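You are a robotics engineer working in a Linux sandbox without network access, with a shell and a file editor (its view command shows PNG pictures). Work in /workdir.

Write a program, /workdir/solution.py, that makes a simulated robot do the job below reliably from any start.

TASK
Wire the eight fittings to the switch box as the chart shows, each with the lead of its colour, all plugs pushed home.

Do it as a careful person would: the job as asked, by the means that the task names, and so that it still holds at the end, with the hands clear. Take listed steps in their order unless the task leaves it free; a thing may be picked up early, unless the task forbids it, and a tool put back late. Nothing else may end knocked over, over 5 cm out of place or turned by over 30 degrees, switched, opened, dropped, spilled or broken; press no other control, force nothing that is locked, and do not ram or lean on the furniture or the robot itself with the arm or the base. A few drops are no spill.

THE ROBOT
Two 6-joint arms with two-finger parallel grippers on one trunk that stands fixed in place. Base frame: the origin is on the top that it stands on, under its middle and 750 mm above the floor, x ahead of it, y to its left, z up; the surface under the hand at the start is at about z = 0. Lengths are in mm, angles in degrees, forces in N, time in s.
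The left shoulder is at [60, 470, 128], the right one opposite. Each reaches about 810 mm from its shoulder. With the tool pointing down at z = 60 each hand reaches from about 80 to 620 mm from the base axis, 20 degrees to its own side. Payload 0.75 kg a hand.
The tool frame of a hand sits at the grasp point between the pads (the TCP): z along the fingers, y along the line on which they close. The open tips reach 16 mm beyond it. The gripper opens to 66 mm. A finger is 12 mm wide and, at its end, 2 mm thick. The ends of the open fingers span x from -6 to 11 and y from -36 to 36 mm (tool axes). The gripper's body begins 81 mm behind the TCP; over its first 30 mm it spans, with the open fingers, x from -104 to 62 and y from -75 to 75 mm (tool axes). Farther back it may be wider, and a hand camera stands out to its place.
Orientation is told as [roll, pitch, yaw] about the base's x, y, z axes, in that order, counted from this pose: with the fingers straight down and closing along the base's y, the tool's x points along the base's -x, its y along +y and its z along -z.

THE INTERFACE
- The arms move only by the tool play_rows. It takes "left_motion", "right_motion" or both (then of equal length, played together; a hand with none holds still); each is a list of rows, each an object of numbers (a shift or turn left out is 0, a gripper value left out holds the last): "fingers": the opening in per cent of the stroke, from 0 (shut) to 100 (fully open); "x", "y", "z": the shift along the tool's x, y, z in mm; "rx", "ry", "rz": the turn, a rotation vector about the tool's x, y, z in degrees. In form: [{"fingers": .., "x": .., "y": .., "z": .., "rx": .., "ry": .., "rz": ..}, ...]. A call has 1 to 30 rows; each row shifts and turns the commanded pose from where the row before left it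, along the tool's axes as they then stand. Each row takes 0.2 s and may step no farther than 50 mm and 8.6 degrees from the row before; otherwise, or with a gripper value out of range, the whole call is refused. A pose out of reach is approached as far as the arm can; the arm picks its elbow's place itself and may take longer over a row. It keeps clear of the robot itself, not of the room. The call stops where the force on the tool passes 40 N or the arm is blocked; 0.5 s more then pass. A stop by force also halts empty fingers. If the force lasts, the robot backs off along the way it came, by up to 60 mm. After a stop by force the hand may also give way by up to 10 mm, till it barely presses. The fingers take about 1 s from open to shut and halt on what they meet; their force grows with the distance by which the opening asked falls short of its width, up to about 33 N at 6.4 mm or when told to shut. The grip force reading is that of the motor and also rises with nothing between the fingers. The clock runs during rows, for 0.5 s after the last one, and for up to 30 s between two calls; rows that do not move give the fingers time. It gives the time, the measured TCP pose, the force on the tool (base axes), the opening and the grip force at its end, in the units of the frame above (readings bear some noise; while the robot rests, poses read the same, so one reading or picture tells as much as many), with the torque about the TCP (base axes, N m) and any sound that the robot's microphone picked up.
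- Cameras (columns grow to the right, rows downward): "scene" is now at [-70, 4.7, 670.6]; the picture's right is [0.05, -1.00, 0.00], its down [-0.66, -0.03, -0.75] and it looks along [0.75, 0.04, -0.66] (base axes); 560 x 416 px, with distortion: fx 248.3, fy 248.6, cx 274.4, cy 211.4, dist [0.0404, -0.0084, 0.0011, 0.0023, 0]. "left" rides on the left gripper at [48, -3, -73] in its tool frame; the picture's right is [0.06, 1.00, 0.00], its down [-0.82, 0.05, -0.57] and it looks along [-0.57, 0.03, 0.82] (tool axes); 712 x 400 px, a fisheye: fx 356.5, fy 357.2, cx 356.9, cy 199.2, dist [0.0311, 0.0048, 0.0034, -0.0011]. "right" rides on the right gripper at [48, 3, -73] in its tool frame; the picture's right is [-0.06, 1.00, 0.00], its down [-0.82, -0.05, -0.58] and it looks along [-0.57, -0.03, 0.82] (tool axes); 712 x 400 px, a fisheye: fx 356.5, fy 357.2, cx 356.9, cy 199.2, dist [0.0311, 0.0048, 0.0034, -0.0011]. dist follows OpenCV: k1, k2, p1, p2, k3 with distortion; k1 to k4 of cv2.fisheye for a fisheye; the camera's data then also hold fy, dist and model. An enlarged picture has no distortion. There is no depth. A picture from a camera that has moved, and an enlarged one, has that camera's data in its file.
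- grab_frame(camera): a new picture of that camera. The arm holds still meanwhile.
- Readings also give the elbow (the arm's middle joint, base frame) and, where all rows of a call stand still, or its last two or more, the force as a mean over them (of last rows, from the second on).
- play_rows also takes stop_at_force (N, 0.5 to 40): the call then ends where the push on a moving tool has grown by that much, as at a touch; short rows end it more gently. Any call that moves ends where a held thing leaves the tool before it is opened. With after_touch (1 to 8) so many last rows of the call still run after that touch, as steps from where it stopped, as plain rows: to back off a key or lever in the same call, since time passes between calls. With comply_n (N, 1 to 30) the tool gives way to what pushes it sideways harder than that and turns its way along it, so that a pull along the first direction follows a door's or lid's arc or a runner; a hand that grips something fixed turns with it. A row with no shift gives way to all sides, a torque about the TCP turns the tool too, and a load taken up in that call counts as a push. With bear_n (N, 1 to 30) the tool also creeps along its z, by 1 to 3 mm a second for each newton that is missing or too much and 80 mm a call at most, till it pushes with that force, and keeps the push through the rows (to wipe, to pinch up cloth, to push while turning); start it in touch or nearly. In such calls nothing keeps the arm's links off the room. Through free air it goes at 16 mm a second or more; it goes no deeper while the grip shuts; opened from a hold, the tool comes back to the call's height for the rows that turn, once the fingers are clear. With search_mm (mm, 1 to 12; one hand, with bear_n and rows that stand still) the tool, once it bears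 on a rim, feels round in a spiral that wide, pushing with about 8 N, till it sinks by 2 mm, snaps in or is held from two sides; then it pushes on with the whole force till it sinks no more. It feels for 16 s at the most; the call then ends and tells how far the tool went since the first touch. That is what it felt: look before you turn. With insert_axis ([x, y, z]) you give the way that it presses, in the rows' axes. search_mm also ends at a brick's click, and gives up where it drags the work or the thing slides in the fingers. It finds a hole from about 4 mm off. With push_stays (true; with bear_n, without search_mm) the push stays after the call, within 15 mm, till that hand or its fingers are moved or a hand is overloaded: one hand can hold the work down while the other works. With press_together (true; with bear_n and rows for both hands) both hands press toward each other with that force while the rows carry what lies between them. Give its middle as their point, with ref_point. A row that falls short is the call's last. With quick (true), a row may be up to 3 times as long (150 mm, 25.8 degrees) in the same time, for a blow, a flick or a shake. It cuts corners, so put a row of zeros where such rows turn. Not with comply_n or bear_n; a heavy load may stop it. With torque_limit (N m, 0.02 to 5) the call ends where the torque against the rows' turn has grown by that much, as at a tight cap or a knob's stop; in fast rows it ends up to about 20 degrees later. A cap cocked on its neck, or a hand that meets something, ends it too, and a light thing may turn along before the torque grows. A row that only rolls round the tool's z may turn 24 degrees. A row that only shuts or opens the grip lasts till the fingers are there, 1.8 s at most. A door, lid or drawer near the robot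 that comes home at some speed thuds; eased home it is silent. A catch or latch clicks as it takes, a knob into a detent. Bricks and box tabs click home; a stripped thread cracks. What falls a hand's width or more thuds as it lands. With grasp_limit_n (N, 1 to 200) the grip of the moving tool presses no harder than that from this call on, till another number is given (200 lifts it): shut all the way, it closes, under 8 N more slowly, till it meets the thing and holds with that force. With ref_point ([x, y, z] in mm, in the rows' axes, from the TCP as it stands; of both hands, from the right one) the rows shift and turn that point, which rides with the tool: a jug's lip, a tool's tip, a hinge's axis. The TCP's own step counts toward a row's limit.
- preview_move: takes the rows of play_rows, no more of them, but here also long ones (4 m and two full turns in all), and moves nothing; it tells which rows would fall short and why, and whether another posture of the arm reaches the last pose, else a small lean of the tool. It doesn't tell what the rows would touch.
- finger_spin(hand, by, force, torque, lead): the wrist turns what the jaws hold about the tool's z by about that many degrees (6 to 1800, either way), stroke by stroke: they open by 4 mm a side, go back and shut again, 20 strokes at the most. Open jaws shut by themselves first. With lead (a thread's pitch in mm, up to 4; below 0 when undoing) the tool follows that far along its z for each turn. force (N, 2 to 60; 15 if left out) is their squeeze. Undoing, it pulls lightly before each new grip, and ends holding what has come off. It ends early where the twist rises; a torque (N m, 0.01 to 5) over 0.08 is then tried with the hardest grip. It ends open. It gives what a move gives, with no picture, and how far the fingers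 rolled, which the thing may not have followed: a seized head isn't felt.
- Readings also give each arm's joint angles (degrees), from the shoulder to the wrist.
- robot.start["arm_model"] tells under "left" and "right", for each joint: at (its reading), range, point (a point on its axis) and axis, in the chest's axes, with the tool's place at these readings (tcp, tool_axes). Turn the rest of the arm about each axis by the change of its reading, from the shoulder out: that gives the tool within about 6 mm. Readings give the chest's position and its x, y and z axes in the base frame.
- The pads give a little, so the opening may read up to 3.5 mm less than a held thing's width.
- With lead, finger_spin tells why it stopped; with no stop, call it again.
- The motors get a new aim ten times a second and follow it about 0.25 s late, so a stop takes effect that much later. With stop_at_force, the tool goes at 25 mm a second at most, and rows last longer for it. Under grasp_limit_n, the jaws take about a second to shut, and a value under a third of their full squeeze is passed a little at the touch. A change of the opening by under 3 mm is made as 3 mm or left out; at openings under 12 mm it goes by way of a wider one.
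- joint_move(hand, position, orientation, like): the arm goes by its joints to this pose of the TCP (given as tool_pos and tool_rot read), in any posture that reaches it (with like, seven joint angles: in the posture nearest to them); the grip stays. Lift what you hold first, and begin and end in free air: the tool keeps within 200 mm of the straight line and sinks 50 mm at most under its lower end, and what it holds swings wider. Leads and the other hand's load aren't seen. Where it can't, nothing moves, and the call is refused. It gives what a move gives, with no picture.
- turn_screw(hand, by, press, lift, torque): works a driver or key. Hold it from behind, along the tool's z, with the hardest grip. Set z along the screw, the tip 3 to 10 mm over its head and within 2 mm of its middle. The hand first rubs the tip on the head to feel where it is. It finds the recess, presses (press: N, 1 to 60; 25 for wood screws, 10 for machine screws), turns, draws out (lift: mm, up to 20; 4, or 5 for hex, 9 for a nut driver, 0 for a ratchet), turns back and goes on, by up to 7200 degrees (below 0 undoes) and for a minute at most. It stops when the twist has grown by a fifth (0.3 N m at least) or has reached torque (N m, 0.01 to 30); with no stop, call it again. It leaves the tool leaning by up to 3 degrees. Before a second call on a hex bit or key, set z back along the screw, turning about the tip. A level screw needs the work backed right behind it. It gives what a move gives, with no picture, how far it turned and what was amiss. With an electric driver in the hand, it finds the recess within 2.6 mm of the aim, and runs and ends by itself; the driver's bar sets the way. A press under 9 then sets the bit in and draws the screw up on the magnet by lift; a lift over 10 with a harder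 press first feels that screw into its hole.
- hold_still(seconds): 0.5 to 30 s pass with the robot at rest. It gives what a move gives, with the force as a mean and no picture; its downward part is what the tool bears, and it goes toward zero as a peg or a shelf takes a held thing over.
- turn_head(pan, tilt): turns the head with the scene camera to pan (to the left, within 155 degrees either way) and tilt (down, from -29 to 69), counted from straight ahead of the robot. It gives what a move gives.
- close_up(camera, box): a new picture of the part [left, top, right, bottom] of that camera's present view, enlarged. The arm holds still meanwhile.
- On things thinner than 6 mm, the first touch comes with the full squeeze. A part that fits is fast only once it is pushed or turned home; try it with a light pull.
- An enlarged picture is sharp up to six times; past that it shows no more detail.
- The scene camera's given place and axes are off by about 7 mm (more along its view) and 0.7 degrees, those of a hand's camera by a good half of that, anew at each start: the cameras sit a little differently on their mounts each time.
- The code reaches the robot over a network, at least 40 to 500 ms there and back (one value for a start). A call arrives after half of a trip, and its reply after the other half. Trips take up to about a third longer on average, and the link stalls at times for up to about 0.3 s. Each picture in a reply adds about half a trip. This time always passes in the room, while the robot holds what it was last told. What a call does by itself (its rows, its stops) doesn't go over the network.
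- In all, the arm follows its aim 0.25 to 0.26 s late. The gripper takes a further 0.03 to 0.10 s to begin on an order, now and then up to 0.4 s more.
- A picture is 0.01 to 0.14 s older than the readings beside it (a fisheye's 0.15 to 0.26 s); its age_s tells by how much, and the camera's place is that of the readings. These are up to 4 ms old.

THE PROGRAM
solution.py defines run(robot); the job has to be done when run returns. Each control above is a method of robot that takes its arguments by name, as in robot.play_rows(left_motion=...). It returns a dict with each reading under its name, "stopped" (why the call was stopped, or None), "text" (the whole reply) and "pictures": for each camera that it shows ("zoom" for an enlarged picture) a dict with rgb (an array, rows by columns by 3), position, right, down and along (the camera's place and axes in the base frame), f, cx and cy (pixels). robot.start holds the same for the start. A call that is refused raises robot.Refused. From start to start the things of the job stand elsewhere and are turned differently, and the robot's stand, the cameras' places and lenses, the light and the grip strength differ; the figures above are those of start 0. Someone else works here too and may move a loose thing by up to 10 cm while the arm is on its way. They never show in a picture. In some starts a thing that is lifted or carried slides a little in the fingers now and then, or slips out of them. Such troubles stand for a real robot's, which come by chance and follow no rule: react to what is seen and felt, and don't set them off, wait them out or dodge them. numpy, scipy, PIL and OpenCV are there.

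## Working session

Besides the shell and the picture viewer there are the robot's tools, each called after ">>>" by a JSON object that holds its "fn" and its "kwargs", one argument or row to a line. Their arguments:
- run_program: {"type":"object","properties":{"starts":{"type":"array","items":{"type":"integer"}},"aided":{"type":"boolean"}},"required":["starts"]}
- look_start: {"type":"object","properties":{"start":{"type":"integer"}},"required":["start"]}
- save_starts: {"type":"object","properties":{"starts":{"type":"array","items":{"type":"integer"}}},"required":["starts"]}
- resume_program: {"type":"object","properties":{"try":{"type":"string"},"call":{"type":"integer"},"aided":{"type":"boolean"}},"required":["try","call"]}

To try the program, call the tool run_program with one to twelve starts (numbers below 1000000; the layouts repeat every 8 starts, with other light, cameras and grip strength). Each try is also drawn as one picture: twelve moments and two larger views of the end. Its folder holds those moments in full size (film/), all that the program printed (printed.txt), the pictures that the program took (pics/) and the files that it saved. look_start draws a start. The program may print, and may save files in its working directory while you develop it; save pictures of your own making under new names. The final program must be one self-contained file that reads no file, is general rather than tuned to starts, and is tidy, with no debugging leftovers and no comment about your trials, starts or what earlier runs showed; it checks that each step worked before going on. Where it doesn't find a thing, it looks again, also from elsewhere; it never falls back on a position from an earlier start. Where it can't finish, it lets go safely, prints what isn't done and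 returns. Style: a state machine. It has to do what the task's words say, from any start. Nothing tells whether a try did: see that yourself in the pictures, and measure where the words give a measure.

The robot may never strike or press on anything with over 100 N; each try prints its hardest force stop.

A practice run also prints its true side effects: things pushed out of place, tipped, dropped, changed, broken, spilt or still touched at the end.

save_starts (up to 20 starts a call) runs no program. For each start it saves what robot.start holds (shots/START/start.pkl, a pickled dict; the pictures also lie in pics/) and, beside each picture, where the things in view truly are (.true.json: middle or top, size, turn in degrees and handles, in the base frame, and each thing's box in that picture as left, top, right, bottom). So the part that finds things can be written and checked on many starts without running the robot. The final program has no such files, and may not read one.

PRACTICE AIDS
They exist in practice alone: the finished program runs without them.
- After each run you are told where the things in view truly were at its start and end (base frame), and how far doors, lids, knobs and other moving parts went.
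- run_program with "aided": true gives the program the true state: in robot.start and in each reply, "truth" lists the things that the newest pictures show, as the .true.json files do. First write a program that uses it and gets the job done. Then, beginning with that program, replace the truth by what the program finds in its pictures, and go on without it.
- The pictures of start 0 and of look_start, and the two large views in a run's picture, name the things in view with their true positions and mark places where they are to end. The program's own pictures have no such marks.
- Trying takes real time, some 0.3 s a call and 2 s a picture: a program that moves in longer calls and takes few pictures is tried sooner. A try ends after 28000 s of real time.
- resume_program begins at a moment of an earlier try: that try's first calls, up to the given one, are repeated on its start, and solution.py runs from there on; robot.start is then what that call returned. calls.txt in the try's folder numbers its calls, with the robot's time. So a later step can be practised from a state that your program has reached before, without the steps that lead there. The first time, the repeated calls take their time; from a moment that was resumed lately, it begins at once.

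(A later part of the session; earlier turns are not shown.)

```bash
cd /workdir; cat src/h_plan.py src/j_job.py | head -c 29000
```

```text
# ---------------------------------------------------------------- planning

PINCH = np.array([3.0, 0.0, 7.5])  # the point of the tool that is put on the barrel's axis
PINCH_HEIGHT = 15.0
GAPS = np.array([-148.0, -78, -8, 62, 132])  # between the fittings of a row


def hold(tilt, skew):
    """The hand's pose in the frame of the plug that it holds."""
    R = from_angles([0, -tilt, 180 + skew])
    return pose(PINCH_HEIGHT * UP - R @ PINCH, R)


def awkwardness(arm, T, lift):
    """What it costs to work with the hand at a pose and up to lift mm above it."""
    spare = arm.spare(raised(T, lift))
    twist = abs(wrapped(heading(T[:3, 1]) - 90 - heading(T[:3, 3] - arm.shoulder)))
    if spare < 5 or twist > 150:
        return np.inf
    return max(0, 25 - spare) ** 2 / 100 + max(0, twist - 110) ** 2 / 400 + max(0, 60 - arm.clearance(T)) ** 2 / 80


def plan_transfer(arm, plug, place, azimuth):
    """How best to take a plug to a place with its cable toward the azimuth: (cost, hold, pose to end in)."""
    best = (np.inf, None, None)
    for tilt, skew in itertools.product(range(0, 46, 5), [*range(-30, 31, 10), *range(150, 211, 10)]):
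        grasp = hold(tilt, skew)
        cost = (tilt / 20) ** 2 + (wrapped(2 * skew) / 60) ** 2 + (skew > 90) + awkwardness(arm, plug @ grasp, 45)
        for off in sorted(range(-90, 91, 10), key=abs):
            if cost + (off / 25) ** 2 < best[0]:
                end = upright(place, azimuth + off)
                total = cost + (off / 25) ** 2 + awkwardness(arm, end @ grasp, 35)
                best = min(best, (total, grasp, end), key=lambda plan: plan[0])
    return best


def cable_azimuth(socket, other):
    """The way that a cable is to leave a socket for the other one, so as to keep off the rest."""
    here, there = SOCKETS[socket], SOCKETS[other]
    side, away = np.sign(here[1]), np.sign(here[0] - there[0])
    taut = length(here - there) > 190
    if socket in FITTINGS:
        return heading([0.45 * away * (not taut), side])
    wish = here[0] + (10 if abs(here[0] - there[0]) < 100 else -10) * away
    return heading([GAPS[np.argmin(np.abs(GAPS - wish))] + (24 if taut else 8) * away - here[0], 74 * side])


def urgency(lead):
    """Leads from the middle of a rail go first, as that leaves the others room to swing; then those to near sockets."""
    return abs(sum(RAILS[plug.place][0] for plug in lead)) > 140, lead[1].goal

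# ---------------------------------------------------------------- the job

PLACES = {**SOCKETS, **RAILS}
IN_HAND = [3, 0.7, 2, 2, 8]  # leeway of a held plug
SLIPPED = [5, 0.7, 4, 3, 20]  # of one that has slid in the fingers
STANDING = [4, 4, 1.5, 6, 6]  # of one in a hole
HOME_WITHIN = 1.0


class Plug:
    """One end of a lead. Its place is a key of PLACES, or None while it is not known to stand in one."""

    def __init__(self, colour, place, goal):
        self.colour, self.place, self.goal = colour, place, goal
        self.pose = upright(PLACES[place], 90 * place[0])
        self.partner, self.home, self.troubles = None, False, 0


class Job:
    """The state machine: each state does one step and returns the next state."""

    def __init__(self, robot):
        self.robot = robot
        self.arms = {side: Arm(robot, side) for side in SIDES}
        self.arm = self.arms["left"]
        self.plugs, self.plug, self.held = [], None, None

    # Getting ready

    def park(self, arm):
        start = inverse(arm.base) @ arm.hand
        above = arm.highest(arm.hand, max(0, 330 - start[2, 3]))
        arm.go(above, arm.base @ pose([300, 400 * SIDES[arm.side], 330], from_angles([0, 0, 0])), pace=45)

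    def use(self, arm):
        if arm is not self.arm:
            self.park(self.arm)
        self.arm = arm
        return arm

    def scene_zoom(self, point, half):
        """An enlarged picture from the head of what lies round a point of the base frame."""
        middle = self.head.project(point)
        box = np.clip(np.r_[middle - half, middle + half], 0, np.tile(self.head.grey.shape[::-1], 2))
        return View(self.robot.close_up(camera="scene", box=[int(v) for v in box])["pictures"]["zoom"])

    def find_board(self):
        for arm in self.arms.values():
            self.park(arm)
        self.robot.turn_head(pan=0, tilt=48)
        self.head = View(self.robot.grab_frame(camera="scene")["pictures"]["scene"])
        for y in (0, 200, -200):
            middle = np.array([480.0, y, PANEL_Z])
            board = board_in(self.scene_zoom(middle, np.array([95, 70])), middle)
            if board is not None:
                for arm in self.arms.values():
                    arm.base = inverse(board)
                return self.find_leads
        raise Trouble("the board is not to be seen")

    def board_from_head(self, middle, half):
        """An enlarged picture from the head of a part of the board, with its pose in the board's frame."""
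        board = inverse(self.arm.base)
        view = self.scene_zoom(carried(board, middle), half)
        places, pixels = agreeing_marks(view.within(board), 40)
        for radius in (6, 3):
            board = refitted(view, board, places, pixels, [20, 20, 20, 2, 2, 2])
            places, pixels = near_marks(view.within(board), radius)
        return view.within(board)

    def find_leads(self):
        view = self.board_from_head(PANEL_Z * UP, np.array([100, 60]))
        self.racked = {hole: top_colour(view, pose(place)) / white_in(view) for hole, place in RAILS.items()}
        return self.calibrate

    def look(self, wide=0):
        view = self.arm.picture()
        self.marks = self.arm.fix(view, wide)
        return view

    def calibrate(self):
        for side in ("right", "left"):
            arm, s, greys, wide = self.use(self.arms[side]), SIDES[side], [], 50
            for x, y, z, tilt, azimuth in ((-60, 130, 190, 0, -45), (0, 130, 150, -10, -70), (-60, 200, 140, 0, -90),
                                           (30, 100, 130, -25, -50), (0, 330, 140, 0, -70)):
                arm.go(pose([x, y * s, z], from_angles([0, tilt, azimuth * s])), pace=40, fingers=66)
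                view = self.look(wide)
                wide = wide if not self.marks else 30 if wide > 30 else 0
                greys.append(view.grey)
            shift, score = fingertip_shift(view, np.max(greys, 0), arm.mount)
            if wide or score < 0.8:
                raise Trouble(f"the {side} camera does not find its bearings")
            arm.mount, arm.flange = pose(-shift) @ arm.mount, arm.flange @ pose(shift)
        return self.read_chart

    def read_chart(self):
        chart = self.chart = Chart()
        for attempt, y in enumerate((40, 170, -90, 100, -30, 260, -180, 40)):
            if chart.pose is None:
                aim = carried(self.arm.base, [200, y, chart.MIDDLE_Z])
            else:
                aim = chart.middle(chart.unread()[-1]) + [0, (0, 30, -30)[attempt % 3], 0]
            arm = self.use(self.arms["left" if carried(inverse(self.arm.base), aim)[1] > -80 else "right"])
            arm.go(arm.seeing(aim, -162 * SIDES[arm.side], 350, 15, arm.mount[:3, 2]), pace=45)
            view = self.look()
            if chart.pose is None:
                chart.find(view, aim)
            if chart.pose is not None:
                chart.read(view)
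            if not chart.unread():
                self.arms["left"].chart = self.arms["right"].chart = chart
                arm.go(pose([0, 200 * SIDES[arm.side], 200], from_angles([0, 0, -80 * SIDES[arm.side]])), pace=45)
                return self.order_leads
        raise Trouble("the chart cannot be read")

    def order_leads(self):
        places = list(self.racked)
        colours = [colour for colour in COLOURS for _ in range(2)]
        misfits = np.array([unlike(list(self.racked.values()), colour) for colour in colours])
        holes = [places[k] for k in linear_sum_assignment(misfits)[1]]
        leads = []
        for number, colour, fitting in self.chart.lines():
            first, second = sorted(holes[colours.index(colour):][:2], key=lambda hole: length(RAILS[hole] - SOCKETS[fitting]))
            lead = Plug(colour, first, fitting), Plug(colour, second, number)
            lead[0].partner, lead[1].partner = lead[::-1]
            leads.append(lead)
        leads.sort(key=lambda lead: (-lead[0].place[0], urgency(lead)))
        self.plugs = [plug for lead in leads for plug in lead]
        return self.choose

    # Moving one plug

    def choose(self):
        waiting = [plug for plug in self.plugs if not plug.home and plug.troubles < 4 and plug.place]
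        if not waiting:
            return self.finish
        self.plug = waiting[0]
        return self.plan

    def transfer(self, arm, start, hole):
        return plan_transfer(arm, start, PLACES[hole], cable_azimuth(self.plug.goal, self.plug.partner.goal))

    def free_holes(self):
        return [hole for hole in PLACES if all(plug.place != hole for plug in self.plugs)]

    def plan(self):
        """Picks the arm, and the hole: the plug's socket, or one from which the other arm can take it there."""
        plug, arms = self.plug, list(self.arms.values())
        plans = [(self.transfer(arm, plug.pose, plug.goal)[0] + 3 * (arm is not self.arm), arm, plug.goal) for arm in arms]
        if min(plan[0] for plan in plans) == np.inf:
            for hole in sorted(self.free_holes(), key=lambda hole: length(PLACES[hole] - SOCKETS[plug.goal]))[:6]:
                for arm, other in (arms, arms[::-1]):
                    cost, _, end = self.transfer(arm, plug.pose, hole)
                    if end is not None:
                        cost += self.transfer(other, end, plug.goal)[0] + length(PLACES[hole] - SOCKETS[plug.goal]) / 40
                        plans.append((cost, arm, hole))
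        cost, arm, self.hole = min(plans, key=lambda plan: plan[0])
        if cost == np.inf:
            raise Trouble(f"the {plug.colour} plug is out of reach")
        self.use(arm)
        return self.locate

    def locate(self):
        arm, plug = self.arm, self.plug
        expected = upright(PLACES[plug.place] + (3 if plug.place in SOCKETS else 1) * UP, heading(plug.pose[:3, 0]))
        point = carried(expected, 17 * UP)
        for azimuth in (-80, -45, -110):
            arm.go(arm.seeing(point, azimuth * SIDES[arm.side], 150), pace=40, fingers=50)
            zoom = arm.zoom(self.look(), point, 90)
            found, score = find_top(zoom, expected, 9, STANDING)
            if score > 0.8:
                plug.pose = turned_to_boot(zoom, found)[0]
                return self.grasp
        plug.place = None
        raise Trouble(f"the {plug.colour} plug is not where it stood")

    def measure(self):
        """Looks at how the plug lies in the hand, and gives its pose on the board."""
        arm = self.arm
        view = self.look()
        expected = arm.hand @ self.held
        zoom = arm.zoom(view, carried(expected, 14 * UP), 60)
        found, score = find_top(zoom, expected, 6, IN_HAND)
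        if score < 0.85:
            found, score = max((found, score), find_top(zoom, expected, 13, SLIPPED), key=lambda fit: fit[1])
        if score < 0.7:
            raise Trouble(f"the {self.plug.colour} plug is not seen in the hand")
        self.held = inverse(arm.hand) @ found
        self.plug.pose = found
        return found

    def grasp(self):
        arm, plug = self.arm, self.plug
        if plug.place == plug.goal:
            _, grasp, self.end = plan_transfer(arm, plug.pose, SOCKETS[plug.goal], heading(plug.pose[:3, 0]))
        else:
            _, grasp, self.end = self.transfer(arm, plug.pose, self.hole)
        if grasp is None:
            raise Trouble(f"the {plug.colour} plug is out of reach")
        hand, middle = plug.pose @ grasp, carried(plug.pose, PINCH_HEIGHT * UP)
        arm.go(raised(hand, 45), raised(hand, 24), fingers=28)
        arm.trim(PINCH, middle, 1.5)
        arm.go(hand, pace=8)
        arm.trim(PINCH, middle, 1.2)
        if not 10.5 < arm.grip(0) < 15:
            raise Trouble(f"the fingers did not close on the {plug.colour} plug")
        self.held, self.source = inverse(grasp), plug.place
        if plug.place == plug.goal:
            self.measure()
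            return self.seat
        arm.go(raised(arm.hand, 16), pace=5)
        plug.place = None
        return self.carry

    def carry(self):
        arm, plug = self.arm, self.plug
        now = self.measure()
        height = 105 if plug.partner.home else 80
        over = arm.highest(self.end @ inverse(self.held), height - self.end[2, 3])
        arm.go(arm.highest(arm.hand, height - now[2, 3]), over, pace=20)
        self.measure()
        return self.enter

    def enter(self):
        """Feels the pin into the hole, trying round it if it lands on the rim."""
        arm, plug = self.arm, self.plug
        for offset in [0, 0] + [1.3 * direction(azimuth) for azimuth in (0, 120, 240, 60, 180, 300)]:
            arm.go(raised(self.end @ inverse(self.held), PIN_LENGTH + 6), pace=8)
            self.measure()
            if arm.peck(carried(self.held, -PIN_LENGTH * UP), self.end[:3, 3] + offset) > 1.8:
                plug.place = self.hole
                return self.seat if self.hole == plug.goal else self.rest
        raise Trouble(f"the {plug.colour} plug does not go into {self.hole}")

    def push(self, force):
        tip = carried(self.held, -PIN_LENGTH * UP)
        self.arm.press(tip, max(0, carried(self.arm.hand, tip)[2] - self.end[2, 3] + PIN_LENGTH), force)

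    def seat(self):
        arm, plug = self.arm, self.plug
        for forces in ((16, 22), (24, 28)):
            for force in forces:
                self.push(force)
                if "snap" in arm.reply["text"]:
                    break
            arm.relax()
            if self.measure()[2, 3] < self.end[2, 3] + HOME_WITHIN:
                plug.home = True
                return self.release
        raise Trouble(f"the {plug.colour} plug does not go home in {plug.goal}")

    def rest(self):
        """Leaves the plug standing in a hole that is not its own, without pushing it home."""
        self.arm.sink(np.zeros(3), self.arm.hand[2, 3] - 4)
        self.arm.relax()
        self.measure()
        return self.release

    def release(self):
        self.arm.grip(26)
        self.held = None
        self.arm.go(self.arm.highest(self.arm.hand, 45), pace=10)
        return self.choose

    def recover(self):
        arm, plug = self.arm, self.plug
        if plug is None:
            return None
        plug.troubles += 1
        if self.held is not None and arm.width > 10 and plug.place is None and self.hole != self.source:
            self.hole, self.end = self.source, upright(PLACES[self.source], heading(self.end[:3, 0]))
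            return self.carry
        arm.relax()
        arm.grip(30)
        self.held = None
        arm.move(arm.highest(arm.hand, 50), pace=10)
        return self.choose

    def finish(self):
        self.park(self.arm)
        for plug in self.plugs:
            if not plug.home:
                print(f"not done: the {plug.colour} plug is not home in {plug.goal}")

    def work(self):
        state = self.find_board
        while state:
            try:
                state = state()
            except Trouble as trouble:
                print(f"{state.__name__}: {trouble}")
                state = self.recover
```

```bash
cd /workdir; cat src/c_marks.py src/g_chart.py dev/log.py dev/x6.py dev/mock.py dev/mock_extra.py dev/brief.py dev/lib.py dev/show2.py
```

```text
# ---------------------------------------------------------------- marks on the board

MARK_SCALE = 4


def label_picture(text, width, text_width):
    """A white label with its text, on a rim of the grey block."""
    ink = lettering(text, text_width, None, MARK_SCALE)
    rim = round(1.5 * MARK_SCALE)
    plate = np.ones((round(13.2 * MARK_SCALE), round(width * MARK_SCALE)), np.float32)
    i, j = (np.array(plate.shape) - ink.shape) // 2
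    plate[i:i + ink.shape[0], j:j + ink.shape[1]] -= 0.85 * ink
    return np.pad(plate, rim, constant_values=0.3)


def board_marks():
    """The printed marks, each as (place, picture): whole ones, and ones cut into short pieces."""
    whole = [(np.array([-123.1, -0.3, PANEL_Z]), np.pad(lettering("SWITCH BOX", 61.8, None, MARK_SCALE), 8))]
    for name, place in SOCKETS.items():
        if name in FITTINGS:
            side, k, width, text_width = FITTINGS[name]
            whole.append((np.array([-90.2 + 70 * k, 94 * side, PANEL_Z]), label_picture(name, width, text_width)))
        else:
            digit = np.pad(lettering(name, None, 12.3, MARK_SCALE), 12)
            whole.append((np.array([place[0] + 17.8, place[1] - 0.3, PANEL_Z]), digit))
    pieces = []
    for place, picture in whole:
        count = max(1, round(picture.shape[1] / MARK_SCALE / 20))
        cuts = np.linspace(0, picture.shape[1], count + 1).round().astype(int)
        for a, b in zip(cuts, cuts[1:]):
            pieces.append((place + [0, (a + b - picture.shape[1]) / 2 / MARK_SCALE, 0], picture[:, a:b]))
    return whole, pieces


WHOLE_MARKS, SHORT_MARKS = board_marks()


def find_mark(view, place, picture, radius, count=1, scale=MARK_SCALE, blur=0.0):
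    """Where, within the radius, a mark seems to lie if the view's pose is right, with the scores."""
    pixels = view.project([place, place + [1, 0, 0], place + [0, 1, 0]])
    if not view.inside(pixels[0], 6):
        return []
    footprint = length(np.linalg.pinv((pixels[1:] - pixels[0]).T))
    if footprint.max() > 2.2:
        return []
    sigma = np.hypot(0.8 * footprint, blur) * scale
    picture = cv2.resize(picture, None, fx=scale / MARK_SCALE, fy=scale / MARK_SCALE, interpolation=cv2.INTER_AREA)
    picture = cv2.GaussianBlur(picture, (0, 0), sigmaX=sigma[1], sigmaY=sigma[0])
    patch = view.sample(view.grey, grid(place, np.array(picture.shape) + 2 * int(radius * scale), scale))
    if blur:
        patch = cv2.GaussianBlur(patch, (0, 0), blur * scale)
    scores = cv2.matchTemplate(patch, picture, cv2.TM_CCOEFF_NORMED)
    return [(place + [*(offset / scale), 0], score) for offset, score in peaks(scores, count, int(6 * scale))]


def agreeing_marks(view, radius, marks=WHOLE_MARKS):
    """Marks, looked for far and wide, that fit one shift and turn of what bears them: (places, pixels)."""
    found = [(place, seen, score) for place, picture in marks
             for seen, score in find_mark(view, place, picture, radius, 3, 1, 1.0) if score > 0.55]
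    if not found:
        return np.zeros((0, 3)), np.zeros((0, 2))
    places, seen, scores = map(np.array, zip(*found))
    a, b = places[:, :2] @ [1, 1j], seen[:, :2] @ [1, 1j]
    best = np.zeros(len(a), bool)
    for i, j in itertools.combinations(range(len(a)), 2):
        if abs(a[i] - a[j]) > 45:
            factor = (b[i] - b[j]) / (a[i] - a[j])
            agree = np.abs(b[i] + factor * (a - a[i]) - b) < 6
            if abs(factor - 1) < 0.3 and (scores - 0.4) @ agree > (scores - 0.4) @ best:
                best = agree
    return places[best], view.project(seen[best])


def near_marks(view, radius):
    """Pieces of marks found close to where they are expected: (places, pixels)."""
    found = [(place, seen) for place, picture in SHORT_MARKS
             for seen, score in find_mark(view, place, picture, radius) if score > 0.78]
    places, seen = np.array(found).reshape(-1, 2, 3).transpose(1, 0, 2)
    return places, view.project(seen)


def fingertip_shift(view, grey, mount):
    """How far the open fingertips lie from where the camera's given mount puts them, with a score."""
    tips, pixels, scores = [], [], []
    half, reach = np.array([25, 30]), 45
    for side in (-1, 1):
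        outline = FINGER_OUTLINE * [1, side, 1]
        tip = outline[1:3].mean(0)
        line = np.concatenate([np.linspace(a, b, 8) for a, b in zip(outline, outline[1:])])
        middle = view.project(tip, mount).round().astype(int)
        shape = np.full(4 * (2 * half[::-1] + 1), 255, np.uint8)
        cv2.fillPoly(shape, [np.round((view.project(line, mount) - middle + half + 0.5) * 4 - 0.5).astype(np.int32)], 0)
        shape = cv2.resize(shape, 2 * half + 1, interpolation=cv2.INTER_AREA).astype(np.float32)
        (left, top), (right, bottom) = middle - half - reach, middle + half + reach + 1
        patch = grey[top:bottom, left:right]
        dark = np.percentile(patch, 12)
        patch = np.clip(patch, dark + 10, dark + 50)
        match = cv2.matchTemplate(patch, cv2.GaussianBlur(shape, (0, 0), 1), cv2.TM_CCOEFF_NORMED)
        offset, score = (peaks(match, 1, 3) or [(np.zeros(2), 0.0)])[0]
        tips.append(tip)
        pixels.append(view.project(tip, mount) + offset[::-1])
        scores.append(score)
    fit = least_squares(lambda shift: (view.project(np.array(tips) + shift, mount) - pixels).ravel(), np.zeros(3))
    return fit.x, min(scores) if np.abs(fit.fun).max() < 3 else 0.0



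def board_in(view, middle):
    """The board's pose in the base frame, from a view that has it somewhere near the middle, or None."""
    best = (6, None)
    for yaw in (0, 12, -12, 24, -24):
        guess = upright(middle * [1, 1, 0], yaw)
        places, pixels = agreeing_marks(view.within(guess), 170)
        if len(places) > best[0]:
            seen = view.at_height(pixels, PANEL_Z)
            factor, shift = np.polyfit(places[:, :2] @ [1, 1j], seen[:, :2] @ [1, 1j], 1)
            best = len(places), upright([shift.real, shift.imag, 0], np.degrees(np.angle(factor)))
    return best[1]


def refitted(view, T, places, pixels, leeway):
    """The pose, near T, of something whose marks a view shows at these pixels."""
    def misfit(step):
        return np.r_[(view.project(carried(nudged(T, step), places)) - pixels).ravel(), step / np.array(leeway)]

    return nudged(T, least_squares(misfit, np.zeros(6), loss="soft_l1").x)


# ---------------------------------------------------------------- the chart

def printed(text, x, left, width, height):
    """A mark of dark lettering: natural in shape, and as large as fits the width and height."""
    ink = lettering(text, None, height, MARK_SCALE)
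    if ink.shape[1] > width * MARK_SCALE or text.isdigit():
        ink = lettering(text, width, height if text.isdigit() else None, MARK_SCALE)
    return np.array([x, left + ink.shape[1] / MARK_SCALE / 2, 0]), 1 - np.pad(ink, 3 * MARK_SCALE)


class Chart:
    """The chart on its stand. Its frame has x down the sheet and y along the lines, from the sheet's middle."""

    HEADINGS = [printed(*word) for word in (
        ("HIRE", -127, -191, 78, 23), ("BOAT", -127, -102, 90, 23), ("WIRING", -127, -2, 119, 23),
        ("SWITCH BOX", -102, -191.5, 89, 14), ("LEAD", -102, -81.5, 50, 14), ("FITTING", -102, 78, 69, 14))]
    COLUMNS = [list("12345678"), list(COLOURS), list(FITTINGS)]
    WORDS = [[printed(word, *layout) for word in words] for words, layout in
             zip(COLUMNS, ((-73.5, -158, 12.8, 23.2), (-74.7, -12, 70.5, 16), (-75.5, 78.3, 116, 18.6)))]
    LINE, HALF_SIZE, MIDDLE_Z, LEAN = np.array([28.9, 0, 0]), np.array([149, 210, 0]), 138, 60

    def __init__(self):
        self.pose = None
        self.scores = np.zeros((3, 8, 8))  # column, line, word

    def find(self, view, near):
        """Looks for the headings in a view that has the chart somewhere near a place."""
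        most = 2
        for yaw, shift in itertools.product((0, 12, -12, 24, -24), (0, 45, -45, -90)):
            guess = pose([near[0] + shift, near[1], self.MIDDLE_Z], turn(yaw * UP) @ turn([0, self.LEAN, 0]))
            places, pixels = agreeing_marks(view.within(guess), 150, self.HEADINGS)
            if len(places) > most:
                most, self.pose = len(places), refitted(view, guess, places, pixels, [60, 150, 2, 0.5, 1, 10])

    def read(self, view):
        for radius in (12, 6):
            facing = view.within(self.pose)
            found = [(place, *hit) for place, picture in self.HEADINGS for hit in find_mark(facing, place, picture, radius, 1, 1.5)]
            scores = np.zeros_like(self.scores)
            for column, line, word in np.ndindex(scores.shape):
                place, picture = self.WORDS[column][word]
                for seen, scores[column, line, word] in find_mark(facing, place + line * self.LINE, picture, radius, 1, 1.5):
                    found.append((place + line * self.LINE, seen, scores[column, line, word]))
            sure = np.array([(place, seen) for place, seen, score in found if score > 0.82]).reshape(-1, 2, 3)
            if len(sure) < 4:
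                self.pose = None
                return
            self.pose = refitted(view, self.pose, sure[:, 0], facing.project(sure[:, 1]), [10, 10, 2, 0.5, 1, 2])
        self.scores = np.maximum(self.scores, scores)

    def words(self):
        return np.array([linear_sum_assignment(-scores)[1] for scores in self.scores])

    def unread(self):
        """The columns with an entry that is not read beyond doubt."""
        scores = np.take_along_axis(self.scores, self.words()[..., None], 2)[..., 0]
        return np.flatnonzero(np.any(scores < np.maximum(0.8, self.scores.max(2) - 0.04), 1)).tolist()

    def lines(self):
        """Each line as (socket of the box, colour, fitting)."""
        return [tuple(words[k] for words, k in zip(self.COLUMNS, line)) for line in self.words().T]

    def middle(self, column):
        return carried(self.pose, self.WORDS[column][0][0] * [0, 1, 0])

    def distance(self, points):
        local = carried(inverse(self.pose), points)
        return length(local - np.clip(local, -self.HALF_SIZE, self.HALF_SIZE))


import pickle, time, functools
np.set_printoptions(precision=1,suppress=True,linewidth=200)
LOG=[]; OUT=open('log.txt','w'); NOW={'state':'','job':None}
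def say(*a): print(*a,file=OUT); OUT.flush()
def _wrap(owner,name,after):
    f=owner[name] if isinstance(owner,dict) else getattr(owner,name)
    @functools.wraps(f)
    def g(*a,**k):
        r=f(*a,**k)
        try: after(r,*a,**k)
        except Exception as e: say('LOGERR',name,repr(e))
        return r
    owner.__setitem__(name,g) if isinstance(owner,dict) else setattr(owner,name,g)
def sm(v): return v if v is None or isinstance(v,dict) else {**v.__dict__,'rgb':cv2.imencode('.png',v.rgb.astype(np.uint8),[cv2.IMWRITE_PNG_COMPRESSION,1])[1],'grey':0}
def _pic(v,a):
    for e in LOG[-4:]: e[3],e[4]=sm(e[3]),sm(e[4])
    LOG.append([NOW['state'],a.hand,a.mount,v,None,None]); NOW['h']=a.hand
def _fix(n,a,v,wide=0): LOG[-1][1]=a.hand; say('    [%d] marks'%(len(LOG)-1),n,'corr',gap(NOW['h'],a.hand))
def _zoom(z,a,*r):
    if LOG[-1][4] is not None: LOG.append(list(LOG[-1]))
    LOG[-1][4]=z
def _top(r,z,P,*a): LOG[-1][5]=r[0]; say('    [%d] top %.2f'%(len(LOG)-1,r[1]),r[0][:3,3],np.degrees(r[0][:2,2]),'off',(inverse(P)@r[0])[:3,3],turn_of((inverse(P)@r[0])[:3,:3]))
def _boot(r,*a): LOG[-1][5]=r[0]; say('    boot %.0f'%heading(r[0][:3,0]))
def _send(r,a,rows,**k):
    NOW['calls']=NOW.get('calls',0)
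    x=[l[:110] for l in r['text'].split('\n') if l and not l.startswith(('left','right','chest','head','time','stops so'))]
    if x or r['stopped']: say('    !!',r['time'],r['stopped'],x)
def _st(tag): return lambda r,a,*x,**k: say('   ',tag,'t',a.reply['time'],a.hand[:3,3],to_angles(a.hand[:3,:3]),'F',a.reply[a.side+'_wrist_force'],'w',a.width,'' if r is None else '%.1f'%r)
def _plan(r,arm,P,*a):
    if r[1] is not None and NOW['state']!='plan': say('    plan',arm.side,'%.1f'%r[0],to_angles(r[1][:3,:3]),'end %.0f want %.0f'%(heading(r[2][:3,0]),a[1]))
_wrap(Arm,'picture',_pic); _wrap(Arm,'fix',_fix); _wrap(Arm,'zoom',_zoom); _wrap(Arm,'send',_send)
for _n in ('grip','press','trim'): _wrap(Arm,_n,_st(_n))
def _sink(r,a,p,h): say('    sink %.1f'%h,carried(a.hand,p),'F',a.reply[a.side+'_wrist_force'])
def _peck(r,a,p,pl): say('    peck %.1f'%r,carried(a.hand,p)-pl)
_wrap(Arm,'sink',_sink); _wrap(Arm,'peck',_peck)
_wrap(globals(),'find_top',_top); _wrap(globals(),'turned_to_boot',_boot); _wrap(globals(),'plan_transfer',_plan)
def _state(name):
    f=getattr(Job,name)
    @functools.wraps(f)
    def g(self):
        NOW['state']=name; p=self.plug
        if name not in('choose','plan'): say(name,'t',self.arm.reply['time'],*((p.colour,p.place,'->',self.hole) if p and name in('locate','search') else ()))
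        try: return f(self)
        except Trouble as e: say('  TROUBLE',e); raise
    setattr(Job,name,g)
def dump():
    pickle.dump([(t,h,m,sm(v),sm(z),T) for t,h,m,v,z,T in LOG],open('log.pkl','wb'))
def overview(self):
    a=self.arm; s=SIDES[a.side]; a.move(a.highest(a.hand,40),a.seeing(np.array([0,150*s,30]),-90*s,270,0,(-0.42,0,0.9)),pace=45,fingers=66); NOW['state']='overview'; self.look()
def guarded(f):
    import traceback
    try: f()
    except Exception as e: say(traceback.format_exc()); print('CRASH',repr(e)[:200],traceback.extract_tb(e.__traceback__)[-1].lineno)
    finally: dump()

_rel=Job.release
def release(self):
    r=_rel(self)
    if self.plug.partner.home and self.plug.home: overview(self)
    return r
Job.release=release
_rec=Job.recover
def recover(self):
    r=_rec(self)
    if self.plug and self.held is None: overview(self)
    return r
Job.recover=recover
for _n in 'find_board find_leads calibrate read_chart order_leads choose plan locate grasp carry enter seat rest release recover finish'.split(): _state(_n)
def run(robot): guarded(Job(robot).work)
"""Kinematic dry run: python3 dev/mock.py start [start ...]"""
import sys,os,pickle,runpy,traceback
os.chdir('/workdir/tmp')
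src=open('/workdir/solution.py').read()
B={0:(510.5,97.6,.9),1:(460,25,0),2:(465.5,48.8,2.6),3:(462,31.2,1.1),4:(460,25,0),5:(460,25,0),6:(466,9.7,1.1),7:(466.5,49.1,.9)}
exec(src)
class Mock:
    class Refused(Exception): pass
    def __init__(s,k):
        s.start=pickle.load(open(f'/workdir/shots/{k}/start.pkl','rb')); s.r=dict(s.start); s.r['text']='heard: snap'; s.arm={d:Arm(s,d) for d in SIDES}; s.k=k; s.low=[]
    def play_rows(s,**k):
        for d in SIDES:
            a=s.arm[d]
            for row in k.get(d+'_motion',[]):
                v=np.array([row.get(n,0) for n in('x','y','z','rx','ry','rz')]); assert length(v[:3])<=50 and length(v[3:])<=8.6
                T=a.read@pose(v[:3],turn(v[3:])); q=a.chain.solve(T,a.q)
                if q is None: print('  mock: unreachable',T[:3,3]); continue
                a.chart=CH; c=a.clearance(T)
                if c<45: s.low.append((NOW['state'],round(c)))
                a.q,a.read=q,T; s.r['time']=round(s.r['time']+.2,1)
                if 'fingers' in row: s.r[d+'_gripper_width']=max(row['fingers']*.66,12.5)
            s.r[d+'_tool_pos']=a.read[:3,3]; s.r[d+'_tool_rot']=to_angles(a.read[:3,:3]); s.r[d+'_joint angles']=np.insert(a.q,2,0)
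        s.r['time']=round(s.r['time']+.8,1); return dict(s.r)
    def turn_head(s,**k): return s.r
    def hold_still(s,**k): return s.r
    def grab_frame(s,camera): return s.start
    def close_up(s,camera,box): return {'pictures':{'zoom':s.start['pictures'][camera]}}
Arm.play=lambda s,q:(np.zeros(6),np.zeros(6))
Arm.fix=lambda s,v,wide=0:10
Arm.press=lambda s,p,d,f,**k:s.move(raised(s.hand,-d))
find_top=lambda z,P,*a,**k:(P,1.0)
turned_to_boot=lambda z,P:(P,0)
fingertip_shift=lambda *a:(np.zeros(3),1)
dump=lambda:0
if os.path.exists('/workdir/dev/mock_extra.py'): exec(open('/workdir/dev/mock_extra.py').read())
for k in map(int,sys.argv[1:]):
    board_in=lambda *a:upright([*B[k%8][:2],0],B[k%8][2])
    CH=Chart(); CH.pose=pose([200,CY,138],turn([0,60,0])); m=Mock(k); print('start',k); run(m); print('  time',m.r['time'],'low',{t:min(c for u,c in m.low if u==t) for t,_ in m.low})
_R={'ORANGE':(-1,0),'BROWN':(-1,2),'GREY':(-1,4),'PURPLE':(-1,6),'BLUE':(1,0),'WHITE':(1,2),'YELLOW':(1,4),'RED':(1,6)}
def find_leads(self):
    self.racked={(s,k+j):np.array(COLOURS[c]) for c,(s,k) in _R.items() for j in (0,1)}; return self.calibrate
Job.find_leads=find_leads
CY=float(os.environ.get('CY',140))
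def _find(self,view,near): self.pose=inverse(board_in())@pose([200,CY,138],turn([0,60,0]))
def _read(self,view):
    col=self.unread()[-1]
    for line,row in enumerate([('1','PURPLE','SOUNDER'),('2','BLUE','CAMERA'),('3','BROWN','BILGE PUMP'),('4','YELLOW','BLOWER'),('5','ORANGE','HORN'),('6','WHITE','STERN LIGHT'),('7','GREY','BOW LIGHT'),('8','RED','RADIO')]): self.scores[col,line,self.COLUMNS[col].index(row[col])]=1
Chart.find=_find; Chart.read=_read
import sys,re
for d in sys.argv[1:]:
    print('==',d); line=''; last=''
    for l in open(d+'/log.txt'):
        l=l.rstrip()
        if l.startswith(('locate','search')):
            if line: print(line,last)
            line=re.sub(r' t | ->',' ',l).replace('locate ',''); last=''; st='locate'
        elif re.match('[a-z_]+ t ',l): st=l.split()[0]
        elif ' top ' in l and line:
            m=re.search(r'\[(\d+)\] top (\S+) \[(.*?)\] \[(.*?)\]',l); p=[float(x) for x in m[3].split()]; t=[float(x) for x in m[4].split()]
            if st=='locate': line+=' #%s %s z%.0f lean%.0f'%(m[1],m[2],p[2],(t[0]**2+t[1]**2)**.5)
            else:
                last='z%.1f'%p[2]
                if float(m[2])<.85: line+=' (#%s %s %s)'%(m[1],st,m[2])
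        elif 'boot' in l: line+=' b'+l.split()[-1]
        elif 'plan' in l: m=re.search(r'\[(.*)\] end (\S+)',l); line+=' tilt%s e%s'%(m[1].split()[1],m[2])
        elif ' peck ' in l: line+=' k'+l.split()[1]
        elif 'press t' in l: line+=' P%.0f'%float(re.search(r'F \[(.*?)\]',l)[1].split(',')[2])
        elif '!!' in l: line+=' *' if l.endswith("['heard: snap']") else ' '+l.strip()[:110]
        elif 'TROUBLE' in l: line+=l
    print(line,last)
import glob,sys,pickle,os,time
sys.path.insert(0,'/workdir/dev')
for _f in sorted(glob.glob('/workdir/src/[a-y]_*.py')): exec(compile(open(_f).read(),_f,'exec'))
from mont import mont
np.set_printoptions(precision=2,suppress=True,linewidth=200)
def asview(d):
    if not d: return None
    v=View.__new__(View); v.__dict__.update(d); v.rgb=(cv2.imdecode(v.rgb,1) if v.rgb.ndim<3 else v.rgb).astype(np.float32); v.grey=v.rgb.mean(2); return v
def bgr(v): return np.ascontiguousarray(v.rgb[...,::-1]).clip(0,255).astype(np.uint8)
def dots(im,px,col=(0,0,255),r=1):
    for p in np.asarray(px).reshape(-1,2):
        if np.all(np.abs(p)<5000): cv2.circle(im,tuple(np.round(p*8).astype(int)),r*8,col,-1,cv2.LINE_AA,3)
def scatter(x,y,c,label='',size=420):
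    x,y,c=map(np.asarray,(x,y,c)); im=np.full((size,size,3),255,np.uint8)
    lo=np.array([x.min(),y.min()]); hi=np.array([x.max(),y.max()]); lo,hi=lo-.07*(hi-lo),hi+.07*(hi-lo)
    P=lambda a,b:(int((a-lo[0])/(hi[0]-lo[0])*size),int(size-(b-lo[1])/(hi[1]-lo[1])*size))
    for k in (0,1):
        st=min([s for s in (.1,.2,.5,1,2,5,10,20,50,100) if (hi[k]-lo[k])/s<11])
        for v in np.arange(np.ceil(lo[k]/st)*st,hi[k],st):
            a,b=(P(v,lo[1]),P(v,hi[1])) if k==0 else (P(lo[0],v),P(hi[0],v)); cv2.line(im,a,b,(215,215,215)); cv2.putText(im,'%g'%round(v,2),(a[0]+1,a[1]-3),0,.35,(0,0,0))
    col=cv2.applyColorMap(((c-c.min())/(np.ptp(c)+1e-9)*255).astype(np.uint8),cv2.COLORMAP_JET)[:,0]
    for a,b,k in zip(x,y,col): cv2.circle(im,P(a,b),3,k.tolist(),-1,cv2.LINE_AA)
    cv2.putText(im,label+' c:%.1f..%.1f'%(c.min(),c.max()),(30,14),0,.45,(0,0,0)); return im
# python3 dev/show2.py kind scale ncols run:ids[,ids] ...
exec(open('/workdir/dev/lib.py').read())
kind=sys.argv[1]; sc=float(sys.argv[2]); nc=int(sys.argv[3]); ims=[];labs=[]
for a in sys.argv[4:]:
    r,ids=a.split(':'); log=pickle.load(open(glob.glob('/workdir/runs/%s'%r)[0]+'/log.pkl','rb'))
    for t in ids.split(','):
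      for i,(tag,hand,mount,v,z,T) in enumerate(log):
        if t in (tag,str(i)):
            w=asview(z if kind=='z' else v)
            if w is None: continue
            im=bgr(w)
            if T is not None and kind!='c':
                dots(im,w.project(carried(T,circle(6,24,24))),r=2 if kind=='z' else 1); dots(im,w.project(carried(T,[[d,0,12] for d in range(8,30,2)])),(0,255,0),2 if kind=='z' else 1)
            if kind=='c': im=im[20:300,200:512]
            if kind=='t': im=w.sample(w.rgb,grid([0,150*np.sign(hand[1,3]),36],(420,420),1))[...,::-1].clip(0,255).astype(np.uint8)
            ims.append(cv2.resize(im,None,fx=sc,fy=sc,interpolation=cv2.INTER_AREA)); labs.append('%s %d %s'%(r[-1],i,tag))
mont(ims,nc,labels=labs)
```

View /workdir/start0/pics/000_scene.png

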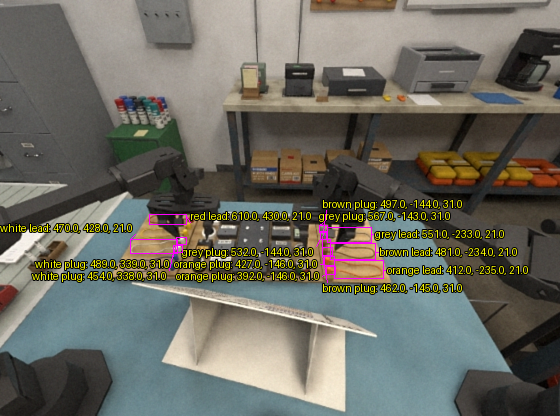

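```bash
cd /workdir; ls runs | tail -20; ls runs/022_start10 runs/022_start10/film; python3 dev/brief.py runs/022_start10 | head -80; cat dev/t_plug.py dev/t_plug4.py
```

```text
018_start5
018_start6
018_start7
018_start8
019_start3
019_start4
019_start5
019_start7
020_start2
020_start3
020_start4
020_start5
021_start2
021_start3
021_start4
021_start5
022_start10
022_start14
022_start16
022_start9
runs/022_start10:
calls.txt
film
film.png
log.pkl
log.txt
pics
printed.txt
solution.py

runs/022_start10/film:
00_0s.png
01_33s.png
02_82s.png
03_121s.png
04_168s.png
05_266s.png
06_367s.png
07_563s.png
08_660s.png
09_771s.png
10_950s.png
11_1095s.png
== runs/022_start10
55.6 YELLOW (1, 5)  BLOWER #13 1.00 z25 lean2 b90 tilt-15. e76 k-0.3 k2.5 * P16 z36.4
100.5 YELLOW (1, 4)  4 #19 0.99 z26 lean16 b9 tilt-30. e79 k1.1 k-0.1 k2.4 * P16 z36.4
168.1 WHITE (1, 2)  STERN LIGHT #27 1.00 z26 lean1 b90 tilt-5. e114 k1.4 k2.8 * P17 z36.8
220.3 WHITE (1, 3)  6 #33 1.00 z27 lean13 b162 tilt-30. e112 k2.3 * P15 z36.6
268.6 BLUE (1, 1)  CAMERA #39 1.00 z25 lean1 b90 tilt-10. e66 k3.1 * P18 z36.7
300.9 BLUE (1, 0)  2 #44 1.00 z26 lean1 b18 tilt-30. e87 k2.0 * P18 z36.3
347.4 RED (1, 6)  RADIO #50 0.99 z25 lean1 b90 tilt-10. e114 k1.4 k1.9 * P14 z36.6
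399.5 RED (1, 7)  8 #56 0.99 z25 lean1 b168 tilt-30. e105 k0.8 k0.3 k2.7 * P16 z36.4
28.1 BROWN (-1, 3)  BILGE PUMP #64 0.97 z25 lean1 b-90 tilt-35. e-86 k0.5 k2.5 P17 * P19 z36.0
535.7 BROWN (-1, 2)  3 #70 0.97 z26 lean11 b-12 tilt-20. e-79 k2.6 * P15 z36.5
578.7 GREY (-1, 4)  BOW LIGHT #76 0.99 z24 lean2 b-90 tilt0. e-90 (#78 carry 0.81) (#78 carry 0.81) k1.7 k2.2 * P17 z36.6
631.6 GREY (-1, 5)  7 #82 1.00 z24 lean1 b-171 tilt-40. e-103 k1.2 k0.1 k3.5 * P14 z36.1
701.4 PURPLE (-1, 6)  SOUNDER #90 1.00 z24 lean0 b-90 tilt-20. e-76 k1.8 k3.1 * P17 z36.2
757.8 PURPLE (-1, 7)  1 #96 1.00 z25 lean1 b-162 tilt-15. e-87 k0.7 k1.9 * P16 z36.4
820.6 ORANGE (-1, 1)  HORN #103 0.97 z24 lean2 b-90 tilt0. e-114 k1.3 k2.2 * P18 z36.4
867.7 ORANGE (-1, 0)  5 #109 0.96 z37 lean32 b-19 tilt-30. e-82 (#110 carry 0.73) (#110 carry 0.72) (#111 carry 0.77) k0.5 k0.7 k0.8 k0.6 k0.6 k0.8 k0.8 k0.3  TROUBLE the ORANGE plug does not go into 5 k1.6 k-0.2 k3.9 z27.6
1041.9 ORANGE (-1, 0)  5 #126 0.98 z25 lean7 b-39 tilt-30. e-82 k2.9 * P17 z36.4
exec(open('/workdir/dev/lib.py').read())
import re
def items(run):
    L=pickle.load(open(f'runs/{run}/log.pkl','rb')); col={}; info={}
    for l in open(f'runs/{run}/log.txt'):
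        if l.startswith(('locate','search')): c=l.split()[3]; name=' '.join(l.split()[3:])
        m=re.search(r'\[(\d+)\] (?:top|plug) (\S+)',l)
        if m: col[int(m[1])]=(c,name,float(m[2]))
    for i,(tag,hand,mount,v,z,T) in enumerate(L):
        if tag=='calibrate': info[mount[1,3]>0]=white_in(asview(v)) if i in(0,1,5,6) else info[mount[1,3]>0]
    return L,col,info
def draw(z,P,size=380,lab=''):
    im=bgr(z); pts,n,_=outline(z,P); dots(im,z.project(carried(P,pts)),(0,255,0),3); im=cv2.resize(im,(size,size*im.shape[0]//im.shape[1]),interpolation=cv2.INTER_AREA); cv2.putText(im,lab,(3,size-6),0,.5,(0,255,255)); return im
if __name__=='__main__':
  ims=[]
  for a in sys.argv[1:]:
    run,ids=a.split(':'); L,col,wh=items(run)
    for i in map(int,ids.split(',')):
        tag,hand,mount,v,z,T=L[i]; z=asview(z); z.white=wh[mount[1,3]>0]; c=col[i][0]; t=time.time()
        if tag=='locate': G=varied(T,[a*UP for a in (-20,0,20)])
        else: G=varied(T,[a*hand[:3,1] for a in range(-24,25,6)],[d*z.T[:3,2] for d in(-6,-3,0,3,6)])
        P,s=find_plug([z],c,G,9); print(run,i,tag,c,'old %.2f new %.2f'%(col[i][2],s),P[:3,3],(inverse(T)@P)[:3,3],turn_of((inverse(T)@P)[:3,:3]),'%.1fs'%(time.time()-t))
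        ims.append(draw(z,P,lab='%d %.2f'%(i,s)))
  mont(ims,4)
__name__='x'; exec(open('/workdir/dev/t_plug.py').read())
rng=np.random.default_rng(0); ims=[]; R=[]; t0=time.time(); mode=sys.argv[1]
PL={**SOCKETS,**RAILS}
for run in sys.argv[2:]:
    L,col,wh=items(run)
    for i,(tag,hand,mount,v,z,T) in enumerate(L):
        if T is None or (tag=='locate')!=(mode=='stand') or (mode=='held' and i%3): continue
        z=asview(z); z.white=wh[mount[1,3]>0]; c=col[i][0]
        if mode=='held':
            E=varied(T,[hand[:3,1]*rng.uniform(-14,14)],[hand[:3,:3]@(rng.uniform(-5,5,3)*[1,.1,1])])[0]; P,s=held_plug(z,c,E,hand)
        else:
            h=col[i][1].split(' ',1)[1].split(' ->')[0]; P,s=standing_plug([z],c,PL[eval(h) if h[0]=='(' else h])
        d=inverse(T)@P; e=np.r_[carried(d,15*UP)-15*UP,turn_of(d[:3,:3])]; bad=length(e[:3])>(.8 if mode=='held' else 2) or length(e[3:5])>4 or s<.72 or abs(e[5])>12
        if bad: ims.append(draw(z,P,300,lab='%s %d %.2f/%.2f %.0f z%.0f'%(run[-2:],i,s,col[i][2],length(e[:3]),P[2,3])))
        else: R.append([s,*e,P[2,3]])
R=np.array(R); print(len(R),len(ims),'%.1fs'%((time.time()-t0)/(len(R)+len(ims))),R.min(0),R.mean(0),R.std(0),sep='\n'); mont(ims[:20],5)
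```

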